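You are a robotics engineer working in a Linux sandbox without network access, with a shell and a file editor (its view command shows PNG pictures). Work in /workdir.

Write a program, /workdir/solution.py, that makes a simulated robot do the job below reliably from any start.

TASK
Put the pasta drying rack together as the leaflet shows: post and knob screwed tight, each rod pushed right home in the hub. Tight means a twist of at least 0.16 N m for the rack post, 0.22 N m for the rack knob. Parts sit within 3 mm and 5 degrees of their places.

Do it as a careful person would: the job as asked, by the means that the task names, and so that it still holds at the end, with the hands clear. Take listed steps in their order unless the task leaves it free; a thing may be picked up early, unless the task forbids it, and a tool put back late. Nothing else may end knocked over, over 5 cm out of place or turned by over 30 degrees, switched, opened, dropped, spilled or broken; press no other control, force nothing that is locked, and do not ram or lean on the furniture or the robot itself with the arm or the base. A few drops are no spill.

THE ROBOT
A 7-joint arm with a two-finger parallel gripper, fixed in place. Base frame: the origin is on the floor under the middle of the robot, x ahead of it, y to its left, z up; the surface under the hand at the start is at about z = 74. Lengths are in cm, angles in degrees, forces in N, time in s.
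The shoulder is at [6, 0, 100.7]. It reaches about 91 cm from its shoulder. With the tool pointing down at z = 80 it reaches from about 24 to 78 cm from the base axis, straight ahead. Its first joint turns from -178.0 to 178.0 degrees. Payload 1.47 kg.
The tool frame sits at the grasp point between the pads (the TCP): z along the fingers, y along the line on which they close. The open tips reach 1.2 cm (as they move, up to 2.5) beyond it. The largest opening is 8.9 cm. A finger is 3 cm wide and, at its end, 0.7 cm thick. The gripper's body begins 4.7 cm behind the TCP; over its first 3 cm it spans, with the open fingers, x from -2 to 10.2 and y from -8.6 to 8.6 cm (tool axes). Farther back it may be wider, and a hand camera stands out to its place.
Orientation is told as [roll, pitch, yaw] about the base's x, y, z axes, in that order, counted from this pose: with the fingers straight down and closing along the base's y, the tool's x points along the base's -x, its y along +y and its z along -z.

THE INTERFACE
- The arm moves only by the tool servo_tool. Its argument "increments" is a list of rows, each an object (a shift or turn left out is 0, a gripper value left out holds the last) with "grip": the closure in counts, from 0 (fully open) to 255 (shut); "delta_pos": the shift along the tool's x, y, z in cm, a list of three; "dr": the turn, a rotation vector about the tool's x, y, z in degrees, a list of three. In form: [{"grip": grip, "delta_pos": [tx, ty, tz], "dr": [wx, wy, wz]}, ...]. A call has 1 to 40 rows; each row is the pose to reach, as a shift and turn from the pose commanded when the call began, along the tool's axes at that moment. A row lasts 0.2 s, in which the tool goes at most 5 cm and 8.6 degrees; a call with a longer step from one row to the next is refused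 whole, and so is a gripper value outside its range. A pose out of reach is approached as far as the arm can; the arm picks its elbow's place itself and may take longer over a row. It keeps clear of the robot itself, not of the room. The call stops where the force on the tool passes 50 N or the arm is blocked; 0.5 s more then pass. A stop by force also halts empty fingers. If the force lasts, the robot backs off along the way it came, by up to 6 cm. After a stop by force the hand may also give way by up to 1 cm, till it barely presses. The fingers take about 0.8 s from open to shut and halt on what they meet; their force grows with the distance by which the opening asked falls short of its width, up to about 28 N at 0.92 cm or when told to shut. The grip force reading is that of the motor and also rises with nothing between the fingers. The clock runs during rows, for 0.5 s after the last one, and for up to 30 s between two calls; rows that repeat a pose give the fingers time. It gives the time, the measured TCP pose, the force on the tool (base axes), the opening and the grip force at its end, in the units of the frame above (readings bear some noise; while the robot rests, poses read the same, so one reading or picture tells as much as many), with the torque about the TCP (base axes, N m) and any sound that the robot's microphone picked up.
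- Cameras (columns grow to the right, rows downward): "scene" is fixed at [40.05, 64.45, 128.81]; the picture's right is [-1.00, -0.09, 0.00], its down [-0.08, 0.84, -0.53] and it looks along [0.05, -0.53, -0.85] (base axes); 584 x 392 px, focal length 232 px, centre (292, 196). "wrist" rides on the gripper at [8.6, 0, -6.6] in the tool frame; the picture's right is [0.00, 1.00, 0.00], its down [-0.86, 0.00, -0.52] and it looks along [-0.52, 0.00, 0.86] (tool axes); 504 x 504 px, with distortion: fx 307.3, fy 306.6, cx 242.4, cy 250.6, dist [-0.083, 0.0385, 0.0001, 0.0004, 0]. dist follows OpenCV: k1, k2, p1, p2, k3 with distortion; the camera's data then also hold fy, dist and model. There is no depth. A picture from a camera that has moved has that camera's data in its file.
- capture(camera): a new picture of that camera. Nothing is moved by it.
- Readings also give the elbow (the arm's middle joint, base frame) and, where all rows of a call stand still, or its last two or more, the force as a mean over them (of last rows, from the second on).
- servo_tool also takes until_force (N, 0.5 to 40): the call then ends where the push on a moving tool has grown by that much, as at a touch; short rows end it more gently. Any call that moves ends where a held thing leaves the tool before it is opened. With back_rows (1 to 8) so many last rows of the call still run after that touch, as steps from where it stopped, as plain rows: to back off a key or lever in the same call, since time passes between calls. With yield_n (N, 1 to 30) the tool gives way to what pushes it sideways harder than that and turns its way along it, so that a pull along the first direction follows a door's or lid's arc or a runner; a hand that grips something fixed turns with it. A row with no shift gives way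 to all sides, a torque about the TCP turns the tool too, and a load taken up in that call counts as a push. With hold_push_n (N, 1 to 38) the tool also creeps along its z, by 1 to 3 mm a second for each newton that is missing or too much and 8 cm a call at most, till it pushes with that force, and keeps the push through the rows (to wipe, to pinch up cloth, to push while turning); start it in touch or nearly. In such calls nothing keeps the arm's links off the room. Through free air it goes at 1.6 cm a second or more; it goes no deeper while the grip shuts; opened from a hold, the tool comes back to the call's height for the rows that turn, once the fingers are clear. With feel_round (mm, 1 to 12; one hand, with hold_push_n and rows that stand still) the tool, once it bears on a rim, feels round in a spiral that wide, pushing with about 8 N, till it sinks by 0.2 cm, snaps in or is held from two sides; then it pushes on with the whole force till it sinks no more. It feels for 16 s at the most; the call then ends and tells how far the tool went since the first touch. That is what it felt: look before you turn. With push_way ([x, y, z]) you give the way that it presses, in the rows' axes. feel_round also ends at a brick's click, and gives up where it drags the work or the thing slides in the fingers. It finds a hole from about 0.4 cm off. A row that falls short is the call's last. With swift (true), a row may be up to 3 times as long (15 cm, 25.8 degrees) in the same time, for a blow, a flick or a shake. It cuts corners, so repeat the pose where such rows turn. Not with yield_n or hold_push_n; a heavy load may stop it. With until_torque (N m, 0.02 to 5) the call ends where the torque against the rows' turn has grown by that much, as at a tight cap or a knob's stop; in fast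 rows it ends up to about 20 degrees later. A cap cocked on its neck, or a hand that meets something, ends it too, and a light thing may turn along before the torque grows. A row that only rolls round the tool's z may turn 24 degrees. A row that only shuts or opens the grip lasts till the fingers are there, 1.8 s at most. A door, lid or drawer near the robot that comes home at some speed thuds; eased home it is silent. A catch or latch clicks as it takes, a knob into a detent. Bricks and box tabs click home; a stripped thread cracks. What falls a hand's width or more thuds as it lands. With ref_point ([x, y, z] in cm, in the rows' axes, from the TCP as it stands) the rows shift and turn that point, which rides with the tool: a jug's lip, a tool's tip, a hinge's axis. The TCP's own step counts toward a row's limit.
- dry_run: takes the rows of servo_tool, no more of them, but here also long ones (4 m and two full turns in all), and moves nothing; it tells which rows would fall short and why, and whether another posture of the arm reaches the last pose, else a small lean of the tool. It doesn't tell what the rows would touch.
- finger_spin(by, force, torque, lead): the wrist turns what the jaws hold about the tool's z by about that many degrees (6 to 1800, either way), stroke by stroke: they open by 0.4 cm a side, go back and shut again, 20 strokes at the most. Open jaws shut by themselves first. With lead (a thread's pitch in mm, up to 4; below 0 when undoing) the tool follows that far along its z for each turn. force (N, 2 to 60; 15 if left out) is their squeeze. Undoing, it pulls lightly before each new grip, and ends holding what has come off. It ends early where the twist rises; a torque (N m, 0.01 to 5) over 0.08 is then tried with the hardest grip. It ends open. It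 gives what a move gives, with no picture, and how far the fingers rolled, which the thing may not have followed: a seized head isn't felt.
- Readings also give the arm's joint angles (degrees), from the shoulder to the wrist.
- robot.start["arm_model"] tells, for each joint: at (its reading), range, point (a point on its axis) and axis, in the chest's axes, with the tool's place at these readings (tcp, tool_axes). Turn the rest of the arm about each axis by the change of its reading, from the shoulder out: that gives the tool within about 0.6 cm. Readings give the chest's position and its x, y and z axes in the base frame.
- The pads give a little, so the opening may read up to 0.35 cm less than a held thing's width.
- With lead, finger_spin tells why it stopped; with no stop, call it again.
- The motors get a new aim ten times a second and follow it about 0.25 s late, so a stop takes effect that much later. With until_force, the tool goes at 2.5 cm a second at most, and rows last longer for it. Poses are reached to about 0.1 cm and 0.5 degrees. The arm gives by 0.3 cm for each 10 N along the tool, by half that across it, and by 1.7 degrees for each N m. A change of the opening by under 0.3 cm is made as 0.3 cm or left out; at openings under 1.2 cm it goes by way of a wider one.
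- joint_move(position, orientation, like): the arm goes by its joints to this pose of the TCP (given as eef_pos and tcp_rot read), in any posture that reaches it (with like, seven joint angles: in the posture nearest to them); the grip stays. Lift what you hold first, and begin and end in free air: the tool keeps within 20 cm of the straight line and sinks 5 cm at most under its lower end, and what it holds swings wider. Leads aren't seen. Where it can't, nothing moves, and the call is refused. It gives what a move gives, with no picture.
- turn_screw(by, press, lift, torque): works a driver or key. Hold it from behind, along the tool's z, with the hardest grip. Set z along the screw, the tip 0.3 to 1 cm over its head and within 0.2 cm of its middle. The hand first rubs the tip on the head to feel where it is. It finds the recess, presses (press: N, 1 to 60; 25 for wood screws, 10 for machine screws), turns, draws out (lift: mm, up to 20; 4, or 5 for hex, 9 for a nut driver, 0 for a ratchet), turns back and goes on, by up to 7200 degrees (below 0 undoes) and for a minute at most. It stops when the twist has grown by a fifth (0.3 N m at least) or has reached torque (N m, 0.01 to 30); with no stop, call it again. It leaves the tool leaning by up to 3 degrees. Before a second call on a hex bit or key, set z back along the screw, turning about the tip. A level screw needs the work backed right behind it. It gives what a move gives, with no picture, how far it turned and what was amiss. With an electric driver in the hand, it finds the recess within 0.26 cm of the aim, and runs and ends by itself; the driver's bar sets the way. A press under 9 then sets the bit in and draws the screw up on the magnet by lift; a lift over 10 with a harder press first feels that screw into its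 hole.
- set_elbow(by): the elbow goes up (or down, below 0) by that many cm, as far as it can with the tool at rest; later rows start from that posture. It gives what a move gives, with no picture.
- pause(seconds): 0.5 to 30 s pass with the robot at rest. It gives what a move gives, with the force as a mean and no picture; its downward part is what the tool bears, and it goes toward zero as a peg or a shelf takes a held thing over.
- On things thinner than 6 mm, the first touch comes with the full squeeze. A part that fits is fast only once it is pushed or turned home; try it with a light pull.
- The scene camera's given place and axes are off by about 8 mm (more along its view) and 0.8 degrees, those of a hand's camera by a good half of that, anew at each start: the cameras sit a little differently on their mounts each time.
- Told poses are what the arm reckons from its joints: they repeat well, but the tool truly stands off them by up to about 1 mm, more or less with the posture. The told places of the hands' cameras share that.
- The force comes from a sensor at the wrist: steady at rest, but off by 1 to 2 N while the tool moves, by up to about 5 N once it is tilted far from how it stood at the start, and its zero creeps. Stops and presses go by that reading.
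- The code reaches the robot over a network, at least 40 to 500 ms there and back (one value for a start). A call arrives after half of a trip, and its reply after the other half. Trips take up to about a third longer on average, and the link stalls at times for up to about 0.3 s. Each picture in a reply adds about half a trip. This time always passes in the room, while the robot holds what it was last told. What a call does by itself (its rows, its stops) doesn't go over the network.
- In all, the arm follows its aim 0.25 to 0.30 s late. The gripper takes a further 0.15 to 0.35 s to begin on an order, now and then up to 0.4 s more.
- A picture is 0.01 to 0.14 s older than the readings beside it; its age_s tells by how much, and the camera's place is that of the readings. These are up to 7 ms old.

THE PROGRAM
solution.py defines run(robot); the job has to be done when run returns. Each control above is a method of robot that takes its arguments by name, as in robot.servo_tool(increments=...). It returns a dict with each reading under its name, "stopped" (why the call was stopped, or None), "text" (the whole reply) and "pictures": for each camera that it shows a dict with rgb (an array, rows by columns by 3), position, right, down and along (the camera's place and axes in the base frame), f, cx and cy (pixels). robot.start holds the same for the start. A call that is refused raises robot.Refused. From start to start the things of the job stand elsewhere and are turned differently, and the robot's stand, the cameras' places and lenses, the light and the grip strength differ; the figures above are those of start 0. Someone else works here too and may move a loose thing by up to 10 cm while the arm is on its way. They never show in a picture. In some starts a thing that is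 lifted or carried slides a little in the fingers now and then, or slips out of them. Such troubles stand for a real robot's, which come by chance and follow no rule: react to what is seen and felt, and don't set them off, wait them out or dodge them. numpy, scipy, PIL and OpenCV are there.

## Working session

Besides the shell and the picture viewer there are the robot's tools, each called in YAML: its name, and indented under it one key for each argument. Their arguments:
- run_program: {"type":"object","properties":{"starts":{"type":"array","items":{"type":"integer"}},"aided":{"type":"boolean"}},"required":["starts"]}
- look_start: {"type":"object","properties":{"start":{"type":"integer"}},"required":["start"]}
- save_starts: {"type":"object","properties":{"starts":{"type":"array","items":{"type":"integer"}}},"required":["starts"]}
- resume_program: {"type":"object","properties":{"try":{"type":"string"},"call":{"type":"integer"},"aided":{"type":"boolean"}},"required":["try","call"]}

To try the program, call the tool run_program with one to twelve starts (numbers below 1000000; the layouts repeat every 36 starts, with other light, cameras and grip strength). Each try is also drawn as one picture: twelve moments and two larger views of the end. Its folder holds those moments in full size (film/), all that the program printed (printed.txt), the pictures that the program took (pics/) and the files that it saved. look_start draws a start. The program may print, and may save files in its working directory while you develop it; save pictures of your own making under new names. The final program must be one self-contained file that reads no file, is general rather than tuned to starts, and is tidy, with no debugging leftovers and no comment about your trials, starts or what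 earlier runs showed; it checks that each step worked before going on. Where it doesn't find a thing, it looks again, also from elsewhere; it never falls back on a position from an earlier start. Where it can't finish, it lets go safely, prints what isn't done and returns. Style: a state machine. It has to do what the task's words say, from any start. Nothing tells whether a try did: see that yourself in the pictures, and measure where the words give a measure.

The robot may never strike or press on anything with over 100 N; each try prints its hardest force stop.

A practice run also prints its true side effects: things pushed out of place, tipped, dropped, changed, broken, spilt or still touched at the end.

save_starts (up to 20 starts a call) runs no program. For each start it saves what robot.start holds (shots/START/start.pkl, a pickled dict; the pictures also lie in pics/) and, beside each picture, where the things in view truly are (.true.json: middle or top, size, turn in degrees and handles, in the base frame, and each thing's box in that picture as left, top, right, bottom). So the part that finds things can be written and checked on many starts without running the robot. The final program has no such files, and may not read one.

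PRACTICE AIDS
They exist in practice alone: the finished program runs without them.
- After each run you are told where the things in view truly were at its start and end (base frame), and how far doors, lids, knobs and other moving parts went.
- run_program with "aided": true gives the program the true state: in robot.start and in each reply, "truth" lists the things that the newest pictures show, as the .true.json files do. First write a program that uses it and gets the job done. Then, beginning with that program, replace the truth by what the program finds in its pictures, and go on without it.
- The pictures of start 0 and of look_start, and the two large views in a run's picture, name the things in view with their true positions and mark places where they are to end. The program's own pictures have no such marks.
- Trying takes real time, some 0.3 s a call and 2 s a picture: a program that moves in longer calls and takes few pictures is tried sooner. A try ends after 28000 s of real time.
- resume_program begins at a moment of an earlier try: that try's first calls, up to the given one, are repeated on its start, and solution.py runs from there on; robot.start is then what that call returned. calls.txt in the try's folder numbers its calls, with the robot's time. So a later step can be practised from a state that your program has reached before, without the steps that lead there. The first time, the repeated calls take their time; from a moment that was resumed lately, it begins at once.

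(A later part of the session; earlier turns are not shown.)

View /workdir/tmp/a.png

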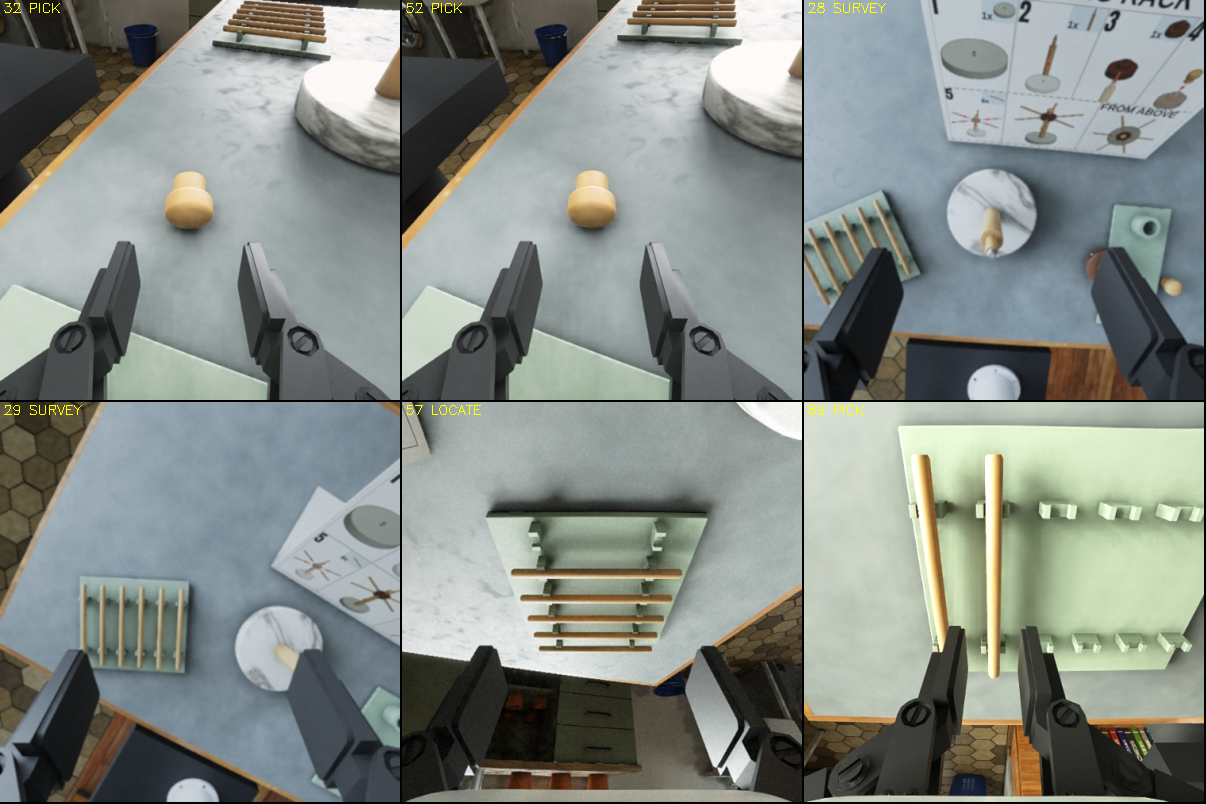

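```bash
cd /workdir; ls; wc -l src/*.py; cat src/g_job.py
```

```text
pics
runs
shots
solution.py
src
start0
tmp
  181 src/a_geom.py
  164 src/b_things.py
  229 src/c_see.py
  187 src/d_survey.py
  148 src/e_arm.py
   25 src/ex1.py
   25 src/ex10.py
    8 src/ex11.py
   20 src/ex2.py
   19 src/ex3.py
   14 src/ex4.py
   13 src/ex5.py
   13 src/ex6.py
   24 src/ex7.py
   26 src/ex8.py
   16 src/ex9.py
   41 src/ex_arm.py
  190 src/f_plan.py
  462 src/g_job.py
   58 src/lib0.py
   96 src/z_debug.py
 1959 total


class State(Enum):
    SURVEY = auto()
    CALIBRATE = auto()
    DRAW_FOOT_NEAR = auto()
    LOCATE = auto()
    PICK = auto()
    PUT_ASIDE = auto()
    MOUNT = auto()
    TIGHTEN = auto()
    FIND_HOLES = auto()
    INSPECT = auto()
    PUSH_HOME = auto()
    RECOVER = auto()
    GIVE_UP = auto()
    END = auto()


# Distances from its place, along its axis, at which a part meets the rack and comes to rest on it.
MEETS = {POST: 1.45, HUB: 5.6, KNOB: 1.2, ROD: 2.8}
RESTS = {POST: 0.55, HUB: 0.0, KNOB: 0.7, ROD: 0.0}
PUSHES = {POST: 4.0, HUB: 6.5, KNOB: 3.5, ROD: 3.5}
# Twists (N m): the one aimed at, then the least that will do; and the grips for screwing.
TWISTS = {POST: (0.28, 0.2), KNOB: (0.3, 0.25)}
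SCREW_GRIPS = {POST: grip_at(17.5, 1.5, 0, 0.75, slack=1.2), 
               KNOB: grip_at(2.5, 1.7, 0, 1.15, slack=1.2, hover=3.2)}
THREAD_PITCH, STROKE, MOST_STROKES = 1.25, 180, 20
SEARCH = [np.zeros(3), *heading(np.arange(0, 360, 90)) * 0.13, np.zeros(3), *heading(np.arange(22, 360, 45)) * 0.25]
STATIONS = ((50, 46), (58, 22), (62, -2), (58, -27), (38, -25), (37, 12))
FOOT_REACH = 63.5
AS_GRIPPED = [0.08, 0.03, 0.06, 0.2, 0.6, 0.2]
SLID = [0.6, 0.04, 0.6, 0.3, 6.0, 0.3]
MOST_SETBACKS = 25


def lift_from_rack(thing):
    """The shift from a part's place to where it waits before it is put on."""
    if thing.shape is ROD:
        return thing.pose.z * (MEETS[ROD] + 1.2) + UP * 3
    return UP * (MEETS[thing.shape] + 3)


class Job:
    def __init__(self, robot):
        self.arm = Arm(robot)
        self.scene = Scene(self.arm.kinematics.shoulder)
        self.planner = Planner(self.arm.kinematics, self.scene)
        self.calibrated = self.holes_known = False
        self.tight = set()
        self.surveys = self.setbacks = 0
        self.setbacks_at = Counter()
        self.overview_views = []
        self.plan = self.part = self.hole = self.source = None
        self.mounting = False

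    def run(self):
        state = State.SURVEY
        while state is not State.END:
            state = self.step(state)

    def step(self, state):
        progress = len(self.scene.rack()) + len(self.tight)
        self.planner.unrest = np.clip(self.setbacks_at[progress] - 1, 0, 2)
        try:
            return getattr(self, state.name.lower())()
        except Setback as setback:
            print(f"{state.name}: {setback}")
            self.setbacks += 1
            self.setbacks_at[progress] += 1
            if state is State.GIVE_UP:
                return State.END
            return State.RECOVER if self.setbacks < MOST_SETBACKS else State.GIVE_UP

    def wanted(self):
        """The part that is to go on next, if any."""
        for shape in (POST, HUB, KNOB):
            if shape not in self.scene.stack:
                return shape
        return ROD if len(self.scene.filled) < 6 else None

    def next_state(self):
        stack = self.scene.stack
        if self.too_far() > 0 and not stack:
            return State.DRAW_FOOT_NEAR
        if stack and stack[-1] in TWISTS and stack[-1] not in self.tight:
            return State.TIGHTEN
        if self.wanted() is ROD and not self.holes_known:
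            return State.FIND_HOLES
        return State.LOCATE if self.wanted() else State.INSPECT

    def too_far(self):
        return norm((self.scene.foot.pose.p - self.arm.kinematics.shoulder)[:2]) - FOOT_REACH

    # Looking

    def look_round(self, target, distance, slant, count, unknown=()):
        """Views of a point, from those places that the arm can get to."""
        views, bodies = [], [*self.scene.bodies(), *unknown]
        if self.arm.gap < WIDE_OPEN - 0.3:
            self.arm.open(WIDE_OPEN)
        for pose, posture in self.planner.vantages(target, distance, slant, count, bodies):
            with suppress(NoWay):
                self.arm.travel(pose, posture, bodies)
                views.append(self.arm.look())
        if not views:
            raise NoWay("no place to look from is reached")
        return views

    def around(self, thing, but=None):
        """The bodies that may hide part of a thing."""
        return [body for body in self.scene.bodies(but) if isinstance(body, (Thing, Leaflet))
                and norm(body.middle - thing.middle) > 1.5]

    def on_rack(self, thing, views, slack=0.5):
        """A part of the rack as the views show it, or None if it isn't there."""
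        spread = [0.15, 0.15, slack, 1.5, 1.5, 0.1] if thing.shape is ROD else [0.15, 0.15, slack, 0.3, 0.3, 0.1]
        seen = track(thing, views, spread, thing.pose.R, 10, self.around(thing))
        return seen if seen.support > FAIR and norm(seen.middle - thing.middle) < MEETS[thing.shape] + 0.3 else None

    def check_rack(self, view):
        """Make sure that the rack, as far as it shows, still stands where it was measured."""
        held = [self.arm.held()] if self.arm.load else []
        parts = [self.scene.foot, *(self.scene.home(shape) for shape in self.scene.stack if shape is not KNOB)]
        fits = [fit(part, [view], ON_TABLE, reach=10, bodies=self.around(part) + held) for part in parts]
        stayed = [seen.support > 0.4 and norm(seen.pose.p - part.pose.p) < 0.5
                  for part, seen in zip(parts, fits) if seen.pose is not part.pose]
        if stayed and not any(stayed):
            raise Setback("the rack isn't where it was")

    def check_load(self, view):
        """Measure how the held part sits in the fingers."""
        guess, rack = self.arm.load.carried(view.tool), self.scene.rack()
        seen = fit(guess, [view], AS_GRIPPED, view.tool.R, 6, rack)
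        if seen.support < 0.85:
            slid = track(guess, [view], SLID, view.tool.R, 20, rack)
            seen = slid if slid.support > seen.support + 0.05 else seen
        if seen.support < FAIR:
            raise Setback(f"the {guess.shape.name} isn't seen clearly in the fingers")
        self.arm.load = seen.carried(view.tool.inverse())

    # Handling

    def go_to(self, stop):
        self.arm.travel(stop.hover, stop.posture, self.scene.bodies())

    def tool_for(self, place):
        """The tool pose, turned as little as can be, that puts the held part in a place."""
        held = self.arm.held().pose
        return self.arm.pose.turned(swing(held.z, place.pose.z), held.p).shifted(place.pose.p - held.p)

    def close_in(self, stop, seen):
        """From its waiting pose, bring the open hand round a thing as it has just been seen."""
        old, new = stop.thing.pose, seen.pose
        tool = stop.tool.turned(swing(old.z, new.z), old.p).shifted(new.p - old.p)
        near = tool.shifted(-0.65 * norm(stop.hover.p - stop.tool.p) * tool.z)
        if self.arm.follow(self.arm.pose.steps_to(near, 0.5, 2.0) + near.steps_to(tool, 0.3, 2.0), until_force=6):
            if norm(self.arm.pose.p - tool.p) > 0.25:
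                raise Setback(f"the fingers met something on their way to the {seen.shape.name}")

    def grasp(self, grip, seen):
        arm = self.arm
        arm.shut()
        if abs(arm.gap - grip.width + 0.1) > 0.3:
            raise Setback(f"the fingers shut to {arm.gap:.1f} cm, which isn't the {seen.shape.name}")
        load = seen.pose
        load = (arm.pose.inverse() @ load).turned(swing(arm.pose.R.T @ load.z, arm.pose.R.T @ load.z * [1, 0, 1]))
        arm.load, arm.width = Thing(seen.shape, load.shifted([0, -load.p[1], 0])), arm.gap

    def back_off(self, distance=HOVER):
        self.arm.glide(self.arm.pose.shifted(-distance * self.arm.pose.z))

    def let_go(self):
        self.arm.open(min(WIDE_OPEN, self.arm.gap + 1.4))
        self.back_off()

    def push_in(self, place):
        """Push the held part along its axis into a place; tells how far short of it it stays."""
        arm, way, shape = self.arm, place.pose.z, place.shape

        def short():
            return (arm.held().pose.p - place.pose.p) @ way - RESTS[shape]

        for _ in range(6):
            before = short()
            arm.feel(arm.pose.shifted(-way * (before + 0.4)), PUSHES[shape], 0.1)
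            if short() < 0.1 or short() > before - 0.06:
                break
        return short()

    def screw(self, grip, twist):
        """Turn the part between the open fingers, stroke by stroke; tells whether it took the twist."""
        arm, reason = self.arm, None
        middle = arm.pose
        arm.roll(-STROKE / 2)
        for _ in range(MOST_STROKES):
            reason = arm.call("finger_spin", by=STROKE, force=28, torque=twist, lead=THREAD_PITCH)["stopped"]
            if arm.gap < grip.opening - 0.3:
                arm.open(grip.opening)
            turned = (bearing(middle.R.T @ arm.pose.x) + 135) % 360 - 135
            if reason:
                arm.roll(-turned)
                return "torque asked for" in reason
            arm.roll(-turned - STROKE / 2)
        arm.roll(STROKE / 2)
        return False

    def set_down(self):
        """Lower the held part till it rests, and let go of it."""
        arm = self.arm
        arm.feel(arm.pose.shifted(UP * (TABLE - 0.3 - arm.held().lowest())), 3.0, 0.2)
        self.scene.loose.append(arm.held())
        self.let_go()

    # States

    def survey(self):
        """Find everything on the table; each new survey looks from other places."""
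        arm, scene = self.arm, self.scene
        unknown = [] if scene.foot else [Box(Pose(), (44, -60, TABLE), (110, 70, TABLE + Leaflet.HEIGHT))]
        aside = heading(115 * self.surveys) * 7 * (self.surveys > 0)
        self.surveys += 1
        views = self.overview_views = []
        for x, y in STATIONS[::1 if arm.pose.p[1] > 5 else -1]:
            with suppress(NoWay):
                views += self.look_round(np.array([x, y, TABLE]) + aside, 52, 0, 1, unknown)
        measured = scene.foot
        if not (views and scene.read_surroundings(views)):
            raise Setback("the foot isn't found")
        if not self.calibrated or norm(scene.foot.pose.p - measured.pose.p) > 0.25:
            return State.CALIBRATE
        scene.foot = measured
        return self.take_stock(views)

    def take_stock(self, views):
        scene = self.scene
        scene.loose = []
        while scene.stack and not scene.filled and not self.on_rack(scene.home(scene.stack[-1]), views):
            self.tight.discard(scene.stack.pop())
        scene.filled = {hole for hole in scene.filled if self.on_rack(scene.hanging(hole), views)}
        scene.read_parts(views)
        return self.next_state()

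    def calibrate(self):
        """Measure the foot's place together with the way the camera sits on the hand."""
        scene = self.scene
        views = self.look_round(scene.foot.middle, 22 + 18 * bool(scene.stack), 28, 4) + self.overview_views
        for reach in (12, 3):
            foot = fit(scene.foot, views, ON_TABLE, reach=reach, bodies=self.around(scene.foot),
                       calibrate=not self.calibrated)
            if foot.support < FAIR:
                raise Setback("the foot isn't seen clearly")
            scene.foot = foot
        self.calibrated, self.holes_known = True, False
        scene.read_surroundings(self.overview_views)
        scene.foot = foot
        return self.take_stock(self.overview_views)

    def draw_foot_near(self):
        """Slide a foot that stands out of reach a little nearer, by its stud."""
        arm, scene, foot = self.arm, self.scene, self.scene.foot
        way = unit((arm.kinematics.shoulder - foot.pose.p) * [1, 1, 0])
        grip = grip_at(4.2, 0.4, 0, 0.45)
        tool = Pose(foot.pose(grip.pose.p), tool_axes(bearing(way) + 90, 0))
        hover = tool.shifted(UP * HOVER + way * 2)
        postures, strain = arm.kinematics.postures([hover])
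        if not np.isfinite(strain[0]):
            raise Setback("the foot is out of reach")
        stop = Stop(0, foot, tool, hover, postures[0])
        arm.open(grip.opening)
        self.go_to(stop)
        self.check_rack(arm.look())
        self.close_in(stop, foot)
        arm.shut()
        arm.glide(arm.pose.shifted(way * min(self.too_far() + 1.2, 4.9)), 0.2)
        self.let_go()
        return State.SURVEY

    def locate(self):
        """Look closely at the next part and plan how to move it."""
        scene, shape = self.scene, self.wanted()
        found = [thing for thing in scene.loose if thing.shape is shape]
        if not found:
            raise Setback(f"no loose {shape.name} is found")
        guess = min(found, key=lambda thing: norm(thing.middle - scene.foot.middle))
        views = self.look_round(guess.middle, 19 + 0.3 * shape.length, 38, 2 + (shape is KNOB))
        part = identify(guess, views, self.around(guess))
        if part.support < FAIR or part.lowest() < TABLE - 0.5:
            raise Setback(f"the {shape.name} isn't where it was seen")
        if abs(part.pose.z[2]) > np.cos(np.radians(3)):
            part = Thing.around(shape, part.middle, UP * part.pose.z[2])
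        scene.loose[scene.loose.index(guess)] = self.part = part

        self.hole = None
        if shape is ROD:
            empty = [hole for hole in range(6) if hole not in scene.filled]
            self.hole = max(empty, key=lambda hole: norm(scene.home(ROD, hole).middle - part.middle))
        self.plan = self.planner.move(part, MOUNTING_LEANS[shape], [(scene.home(shape, self.hole), 0)], lift_from_rack)
        self.mounting = self.plan is not None
        for upright in [False] if shape in (POST, ROD) or part.pose.z[2] < -0.5 else [True, False]:
            self.plan = self.plan or self.planner.move(part, ANY_LEAN, self.planner.rests(part, upright), lift_from_table)
        if not self.plan:
            raise Setback(f"no way is found to take hold of the {shape.name}")
        return State.PICK

    def pick(self):
        arm, (grip, pick, _) = self.arm, self.plan
        arm.open(grip.opening)
        self.go_to(pick)
        seen = track(pick.thing, [arm.look()], [1, 1, 0.08, 0.7, 0.7, 5], bodies=self.around(pick.thing))
        if seen.support < FAIR:
            raise Setback(f"the {seen.shape.name} isn't where it was seen")
        self.scene.loose.remove(self.part)
        self.scene.loose.append(seen)
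        if norm(seen.middle - pick.thing.middle) > 0.5 or angle_between(seen.pose.z, pick.thing.pose.z) > 5:
            return State.LOCATE
        self.close_in(pick, seen)
        if fit(seen, [arm.look()], [0.1, 0.1, 0.05, 0.5, 0.5, 1], reach=8, bodies=self.around(seen)).support < FAIR:
            raise Setback(f"the {seen.shape.name} isn't seen between the fingers")
        self.grasp(grip, seen)
        self.scene.loose.remove(seen)
        self.source = arm.pose.shifted(lift_from_table(seen)), arm.q
        arm.glide(self.source[0], 0.7)
        self.check_load(arm.look())
        return State.MOUNT if self.mounting else State.PUT_ASIDE

    def put_aside(self):
        """Lay the held part on the bare table in a way that makes it easier to take."""
        arm, place = self.arm, self.plan[2]
        self.go_to(place)
        self.check_load(arm.look())
        arm.glide(self.tool_for(place.thing).shifted(UP * 1.5))
        self.set_down()
        return State.LOCATE

    def mount(self):
        """Put the held part on the rack, feeling round for its seat if it doesn't go in at once."""
        arm, scene, place = self.arm, self.scene, self.plan[2].thing
        shape, way = place.shape, place.pose.z
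        self.go_to(self.plan[2])
        view = arm.look()
        self.check_rack(view)
        self.check_load(view)
        entry, highest = min(MEETS[shape] - RESTS[shape], 1.2), 0
        for offset in SEARCH:
            before = way * (MEETS[shape] + 0.6) + place.pose.R @ offset
            arm.glide(self.tool_for(place).shifted(before), 1.0)
            view = arm.look()
            self.check_rack(view)
            self.check_load(view)
            arm.glide(self.tool_for(place).shifted(before), 1.0)
            short = self.push_in(place)
            highest = max(highest, short)
            if short < 0.25 * entry or short < min(0.6 * entry, highest - 0.6 * entry):
                break
            arm.glide(arm.pose.shifted(way * (MEETS[shape] + 0.6 - RESTS[shape] - short)), 0.4)
        else:
            raise Setback(f"the {shape.name} doesn't go into its seat")
        self.let_go()
        if shape is ROD:
            scene.filled.add(self.hole)
        else:
            scene.stack.append(shape)
        if not self.on_rack(Thing(shape, place.pose.shifted(way * RESTS[shape])), [arm.look()]):
            raise Setback(f"the {shape.name} isn't seen on the rack")
        return self.next_state()

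    def tighten(self):
        arm, scene = self.arm, self.scene
        shape = scene.stack[-1]
        grip, home = SCREW_GRIPS[shape], scene.home(shape)
        loose = Thing(shape, home.pose.shifted(UP * RESTS[shape]))
        stop = self.planner.stop(grip, [(loose, 0)], self.around(home), lift=lambda _: UP)
        if not np.isfinite(stop.cost):
            raise Setback(f"the top of the {shape.name} is out of reach")
        arm.open(grip.opening)
        self.go_to(stop)
        view = arm.look()
        self.check_rack(view)
        seen = self.on_rack(loose, [view])
        if not seen:
            raise Setback(f"the {shape.name} isn't seen on the rack")
        self.close_in(stop, Thing(shape, home.pose.shifted(UP * (seen.pose.p - home.pose.p)[2])))
        took = any(self.screw(grip, twist) for twist in TWISTS[shape])
        self.back_off(grip.hover)
        seen = self.on_rack(home, [arm.look()])
        if not (took and seen and seen.pose.p[2] - home.pose.p[2] < 0.3):
            raise Setback(f"the {shape.name} isn't screwed tight")
        self.tight.add(shape)
        return self.next_state()

    def find_holes(self):
        scene = self.scene
        hub = scene.home(HUB)
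        views = self.look_round(hub.middle, 19, 48, 3)
        seen = self.on_rack(hub, views, 0.15)
        turn, clearness = hole_bearing(seen or hub, views, self.around(hub))
        if not seen or clearness < 0.15:
            raise Setback("the hub's holes aren't seen clearly")
        scene.hole_bearing += (turn - scene.hole_bearing + 30) % 60 - 30
        self.holes_known = True
        return self.next_state()

    def inspect(self):
        """Look the finished rack over."""
        scene = self.scene
        views = self.look_round(scene.home(HUB).middle, 30, 20, 3)
        for hole in range(6):
            home = scene.hanging(hole)
            self.part, self.hole = self.on_rack(home, views), hole
            if not self.part:
                raise Setback("a rod isn't seen in its hole")
            if norm(self.part.pose.p - home.pose.p) < 0.6:
                self.part = fit(home, views, [0.03, 0.15, 0.5, 1.5, 0.2, 0.1], home.pose.R, 10, self.around(home))
            if (self.part.pose.p - home.pose.p) @ home.pose.z > 0.15:
                return State.PUSH_HOME
        print("The rack is put together.")
        return State.END

    def push_home(self):
        """Take hold of a rod that stands out of its hole and push it right in."""
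        arm, rod, home = self.arm, self.part, self.scene.home(ROD, self.hole)
        stops = [(self.planner.stop(grip, [(rod, 0)], self.around(rod), limit=20), grip)
                 for grip in grips(ROD, MOUNTING_LEANS[ROD])[:40]]
        stop, grip = min(stops, key=lambda pair: pair[0].cost + pair[1].cost)
        if not np.isfinite(stop.cost):
            raise Setback("a rod that stands out is out of reach")
        arm.open(grip.opening)
        self.go_to(stop)
        self.close_in(stop, rod)
        arm.shut()
        arm.feel(arm.pose.shifted(rod.pose.z * ((home.pose.p - rod.pose.p) @ rod.pose.z - 0.4)), 3.5)
        self.let_go()
        self.setbacks += 1
        return State.INSPECT if self.setbacks < MOST_SETBACKS else State.GIVE_UP

    def recover(self):
        """Put what is held back where it was taken from, and get the hand clear."""
        arm = self.arm
        if arm.load:
            arm.travel(*self.source, self.scene.bodies())
            self.set_down()
        else:
            self.let_go()
        return State.SURVEY

    def give_up(self):
        """Tell what isn't done, set down what is held and get the hand clear."""
        scene = self.scene
        missing = [f"the {shape.name} isn't on the rack" for shape in (POST, HUB, KNOB) if shape not in scene.stack]
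        missing += [f"the {shape.name} isn't tight" for shape in TWISTS if shape not in self.tight]
        print("Not done:", ", ".join([*missing, f"{6 - len(scene.filled)} rods aren't in the hub"]))
        try:
            self.recover()
        except Setback:
            if self.arm.load:
                self.set_down()
        return State.END


def run(robot):
    Job(robot).run()
```

```bash
cd /workdir; cat src/a_geom.py src/b_things.py
```

```text
from collections import Counter
from contextlib import suppress
from dataclasses import dataclass
from enum import Enum, auto
from itertools import product

import cv2
import numpy as np
from scipy.ndimage import correlate1d, gaussian_filter1d
from scipy.spatial.transform import Rotation

UP = np.array([0.0, 0.0, 1.0])
TOOL_DOWN = np.diag([-1.0, 1.0, -1.0])


def unit(v):
    v = np.asarray(v, float)
    return v / np.maximum(np.linalg.norm(v, axis=-1, keepdims=True), 1e-12)


def norm(v):
    return np.linalg.norm(v, axis=-1)


def heading(degrees):
    a = np.radians(degrees)
    return np.stack([np.cos(a), np.sin(a), 0 * a], axis=-1)


def bearing(v):
    return float(np.degrees(np.arctan2(v[1], v[0])))


def angle_between(a, b):
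    return float(np.degrees(np.arccos(np.clip(unit(a) @ unit(b), -1, 1))))


def rotation(vector):
    return Rotation.from_rotvec(np.array(vector, float), degrees=True).as_matrix()


def rotation_vector(matrix):
    return Rotation.from_matrix(matrix).as_rotvec(degrees=True)


def swing(a, b):
    """The least rotation that takes direction a to direction b."""
    return rotation(unit(np.cross(a, b)) * angle_between(a, b))


def axes(z, x=(1.0, 0.13, 0.07)):
    """Axes with the given z and with x as near to the given one as can be."""
    z, x = unit(z), np.asarray(x, float)
    x = unit(x - z * (x @ z))
    return np.column_stack([x, np.cross(z, x), z])


class Pose:
    """A place p with axes R."""

    def __init__(self, p=(0, 0, 0), R=np.eye(3)):
        self.p, self.R = np.array(p, float), np.array(R, float)
        self.x, self.y, self.z = self.R.T

    def __matmul__(self, other):
        return Pose(self.p + self.R @ other.p, self.R @ other.R)

    def __call__(self, points):
        return np.asarray(points, float) @ self.R.T + self.p

    def local(self, points):
        return (np.asarray(points, float) - self.p) @ self.R

    def inverse(self):
        return Pose(-self.p @ self.R, self.R.T)

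    def shifted(self, shift):
        return Pose(self.p + shift, self.R)

    def turned(self, R, about=None):
        about = self.p if about is None else about
        return Pose(about + R @ (self.p - about), R @ self.R)

    def gap_to(self, other):
        return norm(other.p - self.p), norm(rotation_vector(self.R.T @ other.R))

    def steps_to(self, other, shift, turn):
        """Poses along the straight way to other, at most shift and turn apart."""
        w = rotation_vector(self.R.T @ other.R)
        n = max(1, int(np.ceil(max(norm(other.p - self.p) / shift, norm(w) / turn))))
        return [Pose(self.p + (other.p - self.p) * k / n, self.R @ rotation(w * k / n))
                for k in range(1, n + 1)]


class Kinematics:
    """Forward and inverse kinematics of the arm, for many postures at once."""
    MAST = np.array([-11.5, 17.0])
    EASY = np.array([[-100, -27, -30, 48, -110, 20, -120], [100, 75, 30, 138, 110, 110, 120]])
    LIMITS = np.array([[-165, -52, -100, 31, -165, -10, -160], [165, 100, 100, 158, 165, 130, 160]])

    def __init__(self, start):
        model = start["arm_model"]
        chest = np.array(start["chest position"], float)
        self.at = np.array(model["at"], float)
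        self.points = np.array(model["point"], float) + chest
        self.axes = unit(model["axis"])
        self.tcp = np.array(model["tcp"], float) + chest
        self.tool = Rotation.from_matrix(np.array(model["tool_axes"], float).T).as_matrix()
        self.cross = np.array([np.cross(a, np.eye(3)).T for a in self.axes])
        self.shoulder = self.points[1]

    def forward(self, q):
        """Tool places, tool axes, joint points and joint axes for postures q."""
        turn = np.radians(np.atleast_2d(q) - self.at)[:, :, None, None]
        R = np.tile(np.eye(3), (len(turn), 1, 1))
        t = np.zeros((len(turn), 3))
        points, directions = [], []
        for j, K in enumerate(self.cross):
            points.append(R @ self.points[j] + t)
            directions.append(R @ self.axes[j])
            R = R @ (np.eye(3) + np.sin(turn[:, j]) * K + (1 - np.cos(turn[:, j])) * (K @ K))
            t = points[-1] - R @ self.points[j]
        return R @ self.tcp + t, R @ self.tool, np.stack(points, 1), np.stack(directions, 1)

    def inverse(self, poses, seeds, rounds=30):
        """Postures near the seeds that reach the poses, and the strain of each."""
        p, R = np.array([pose.p for pose in poses]), np.array([pose.R for pose in poses])
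        q = np.array(seeds, float)
        facing = self.forward(q)[1].transpose(0, 2, 1) @ R
        q[:, 6] += np.degrees(np.arctan2(facing[:, 1, 0] - facing[:, 0, 1], facing[:, 0, 0] + facing[:, 1, 1]))
        ease = np.array([1, 1, 0.35, 1, 1, 1, 1.0])
        reached = np.zeros(len(q), bool)
        for _ in range(rounds):
            todo = np.flatnonzero(~reached)
            if not len(todo):
                break
            at, facing, points, directions = self.forward(q[todo])
            twist = Rotation.from_matrix(R[todo] @ facing.transpose(0, 2, 1)).as_rotvec()
            error = np.hstack([(p[todo] - at) / 30, twist])
            reached[todo] = norm(error) < 1e-3
            J = np.concatenate([np.cross(directions, at[:, None] - points) / 30, directions], 2)
            J = J.transpose(0, 2, 1) * ease
            damping = (1e-4 + 0.05 * (error ** 2).sum(1))[:, None, None] * np.eye(6)
            Jt = J.transpose(0, 2, 1)
            step = (Jt @ np.linalg.solve(J @ Jt + damping, error[:, :, None]))[:, :, 0] * ease
            q[todo] += np.degrees(step / np.maximum(1, np.abs(step).max(1, keepdims=True) / 0.5))
            q[:, 3] = np.clip(q[:, 3], 25, 175)
        q = (q + 180) % 360 - 180
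        return q, np.where(reached, self.strain(q), np.inf)

    def mast_room(self, q):
        """How far the upper arm stays from the mast on the robot's stand."""
        return norm(self.forward(q)[2][:, 2:4, :2] - self.MAST).min(1)

    def strain(self, q):
        """A cost that grows as the arm leaves its easy range, and is infinite past its limits."""
        over = np.maximum((self.EASY[0] - q) / (self.EASY[0] - self.LIMITS[0]),
                          (q - self.EASY[1]) / (self.LIMITS[1] - self.EASY[1]))
        over = np.column_stack([over, (18 - self.mast_room(q)) / 6])
        strain = 2 * (np.maximum(over, 0) ** 2).sum(1) + np.abs(q[:, 2]) / 100 + np.abs(q[:, 6]) / 600
        return np.where(over.max(1) > 1, np.inf, strain)

    def postures(self, poses):
        """The easiest posture for each pose, and its strain."""
        wrists = ((0, 0, 75), (0, 75, 60), (0, -75, 60), (40, 0, 75), (-40, 0, 75))
        seeds = [[bearing(pose.p - 20 * pose.z - self.shoulder), 5, j3, 90, j5, j6, 0]
                 for pose in poses for j3, j5, j6 in wrists]
        q, strain = self.inverse([pose for pose in poses for _ in wrists], seeds)
        best = np.argmin(strain.reshape(len(poses), -1), axis=1) + np.arange(len(poses)) * len(wrists)
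        return q[best], strain[best]

    def pose(self, q):
        p, R = self.forward(q)[:2]
        return Pose(p[0], R[0])

    def balls(self, q, carried):
        """Centres and radii of balls that fill the forearm and what it carries (tool frame)."""
        p, R, points, directions = self.forward(q)
        forearm = points[:, 5:6] - directions[:, 4:5] * np.array([0, 9, 18, 27])[:, None]
        hand = p[:, None] + carried[:, :3] @ R.transpose(0, 2, 1)
        return np.concatenate([forearm, hand], 1), np.r_[8.0, 6.5, 6.0, 6.0, carried[:, 3]]


TABLE = 74.0
BOARD = TABLE + 0.9


@dataclass(eq=False)
class Shape:
    """A turned part: drums (low, high, radius, rounding) along its z, from its underside."""
    name: str
    drums: tuple
    wooden: bool = True

    def __post_init__(self):
        self.length = max(drum[1] for drum in self.drums)
        self.radius = max(drum[2] for drum in self.drums)


FOOT = Shape("foot", ((0, 3.5, 9.0, 0.3), (3.5, 5.0, 0.4, 0.05)), wooden=False)
POST = Shape("post", ((0, 18.0, 1.5, 0.12), (17, 22.25, 0.7, 0.1), (22, 23.6, 0.38, 0.05)))
HUB = Shape("hub", ((0, 2.6, 4.19, 0.16), (2, 4.42, 1.95, 0.22)))
KNOB = Shape("knob", ((0, 2, 1.2, 0.14), (1.46, 3.53, 1.7, 0.67)))
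ROD = Shape("rod", ((0, 17.0, 0.5, 0.1),))
CUP = Shape("cup", ((0, 3.0, 2.5, 0.05),), wooden=False)
SHOULDER = Shape("shoulder", ((0, 40.0, 8.0, 4.0),), wooden=False)


class Thing:
    """A shape in a pose; support tells how much of its outline the pictures bore out."""

    def __init__(self, shape, pose, support=0.0):
        self.shape, self.pose, self.support = shape, pose, support
        self.middle = pose.p + pose.z * shape.length / 2
        self.bound = np.hypot(shape.length / 2, shape.radius)

    @classmethod
    def around(cls, shape, middle, axis=UP):
        return cls(shape, Pose(middle - unit(axis) * shape.length / 2, axes(axis)))

    def carried(self, frame):
        return Thing(self.shape, frame @ self.pose, self.support)

    def flipped(self):
        """The thing turned end for end, with its widest drum where it is now."""
        low, high, _, _ = max(self.shape.drums, key=lambda drum: drum[2])
        return Thing(self.shape, self.pose @ Pose(UP * (low + high), np.diag([1.0, -1.0, -1.0])))

    def distance(self, points):
        local = self.pose.local(points)
        r, h = np.hypot(local[..., 0], local[..., 1]), local[..., 2]
        nearest = np.inf
        for low, high, radius, rounding in self.shape.drums:
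            a = r - radius + rounding
            b = np.abs(h - (low + high) / 2) - (high - low) / 2 + rounding
            gap = np.hypot(np.maximum(a, 0), np.maximum(b, 0)) + np.minimum(np.maximum(a, b), 0)
            nearest = np.minimum(nearest, gap - rounding)
        return nearest

    def lowest(self):
        slope = self.pose.z[2]
        return self.pose.p[2] + min(
            min((low + rounding) * slope, (high - rounding) * slope) - rounding
            - (radius - rounding) * np.sqrt(max(0, 1 - slope ** 2))
            for low, high, radius, rounding in self.shape.drums)

    def resting(self, level):
        return Thing(self.shape, self.pose.shifted(UP * (level - self.lowest())))

    def balls(self):
        """Balls (x, y, z, radius) that fill the thing."""
        rows = []
        for low, high, radius, _ in self.shape.drums:
            r = min(radius, (high - low) / 2)
            ring = heading(np.arange(0, 360, 36)) * (radius - r) if radius > r else np.zeros((1, 3))
            for h in np.linspace(low + r, high - r, int((high - low) / max(r, 1.0))):
                rows += [[*point, r] for point in self.pose(ring + UP * h)]
        return np.array(rows)

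    def outline(self, eye, spacing):
        """Points of the drums' outlines as seen from eye, their tangents and outward normals."""
        eye = self.pose.local(eye)
        away, toward = np.hypot(eye[0], eye[1]), bearing(eye)
        parts = []
        for low, high, radius, rounding in self.shape.drums:
            r, low, high = radius - rounding, low + rounding, high - rounding
            out = heading(np.linspace(0, 360, max(24, int(6.3 * radius / spacing)), endpoint=False))
            for h, side in ((low, -1), (high, 1)):
                rim = out[(out @ eye > r) != (side * (eye[2] - h) > 0)]
                parts.append((rim * r + UP * h, np.cross(UP, rim), rim + UP * side, rounding))
            if away > r:
                h = np.arange(low + spacing / 2, high, spacing)[:, None]
                for side in heading(toward + np.degrees(np.arccos(r / away)) * np.array([1, -1])):
                    parts.append((side * r + UP * h, UP + 0 * h, side + 0 * h, rounding))
        points, tangents, outward = (np.vstack([part[k] for part in parts]) for k in range(3))
        normals = unit(np.cross(tangents, points - eye))
        normals *= np.sign((normals * outward).sum(1))[:, None]
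        points += normals * np.concatenate([[part[3]] * len(part[0]) for part in parts])[:, None]
        return self.pose(points), tangents @ self.pose.R.T, normals @ self.pose.R.T


class Box:
    def __init__(self, frame, low, high):
        low, high = np.array(low, float), np.array(high, float)
        self.pose, self.half = frame @ Pose((low + high) / 2), np.abs(high - low) / 2
        self.middle, self.bound = self.pose.p, norm(self.half)

    def distance(self, points):
        d = np.abs(self.pose.local(points)) - self.half
        return norm(np.maximum(d, 0)) + np.minimum(d.max(-1), 0)


class Leaflet:
    """A card on an easel; its pose is the middle of its lower edge, with x pointing behind it."""
    WIDTH, DEPTH, HEIGHT, LEAN = 42.0, 19.3, 26.5, 29.0

    def __init__(self, pose):
        self.pose, self.middle, self.bound = pose, pose([10, 0, 12]), 27.0

    def distance(self, points):
        x, y, z = np.moveaxis(self.pose.local(points), -1, 0)
        cos, sin, _ = heading(self.LEAN)
        sides = [z * sin - x * cos, x - self.DEPTH, z - self.HEIGHT, np.abs(y) - self.WIDTH / 2]
        return np.maximum.reduce(sides) - 0.6


def tip_depth(gap):
    """How far the finger tips stand beyond the TCP at an opening."""
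    return np.sqrt(5.5 ** 2 - (gap / 2 - 0.895) ** 2) - 3.0


def finger_boxes(tool, gap):
    tip, y = tip_depth(gap), gap / 2
    boxes = [Box(tool, (-2, -7, -9), (2.2, 7, -4.2))]
    for side in (-1, 1):
        boxes += [Box(tool, (-1.5, side * y, tip), (1.5, side * (y + 0.7), tip - 1.9)),
                  Box(tool, (-1.5, side * y, tip - 1.9), (1.5, side * (y + 1.4), tip - 4.0)),
                  Box(tool, (-1.8, side * (y + 0.3), tip - 4.0), (1.8, side * (y + 2.2), tip - 7))]
    return boxes


def hand_balls(gap):
    """Balls (x, y, z, radius) that fill the hand, its camera and the wrist, in the tool frame."""
    tip, y = tip_depth(gap), gap / 2
    rows = [[9, 0, -7.3, 3.5], [5.5, 0, -10.5, 3.5], [0, 0, -10.8, 4.6], [0, 0, -14, 5],
            [0, 0, -18, 5.5], [0, 0, -22, 6]]
    rows += [[0, across, -6.9, 2.4] for across in (-3.6, -1.2, 1.2, 3.6)]
    for side in (-1, 1):
        rows += [[x, side * (y + 0.35), tip - back, 0.35]
                 for x in (-1.2, -0.4, 0.4, 1.2) for back in (0.3, 1.2)]
        rows += [[x, side * (y + 0.7), tip - back, 0.7] for x in (-0.9, 0, 0.9) for back in (2.5, 3.6)]
        rows += [[x, side * (y + out), tip - back, 1.0]
                 for x in (-0.8, 0.8) for out, back in ((1.1, 4.6), (2.6, 6.1))]
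    return np.array(rows)


def clearance(points, radii, bodies):
    """The least gap between balls (points [..., n, 3]) and the table or the bodies."""
    gap = (points[..., 2] - TABLE - radii).min(-1)
    flat = points.reshape(-1, 3)
    low, high = flat.min(0), flat.max(0)
    for body in bodies:
        if norm(body.middle - np.clip(body.middle, low, high)) < body.bound + 10:
            gap = np.minimum(gap, (body.distance(points) - radii).min(-1))
    return gap
```

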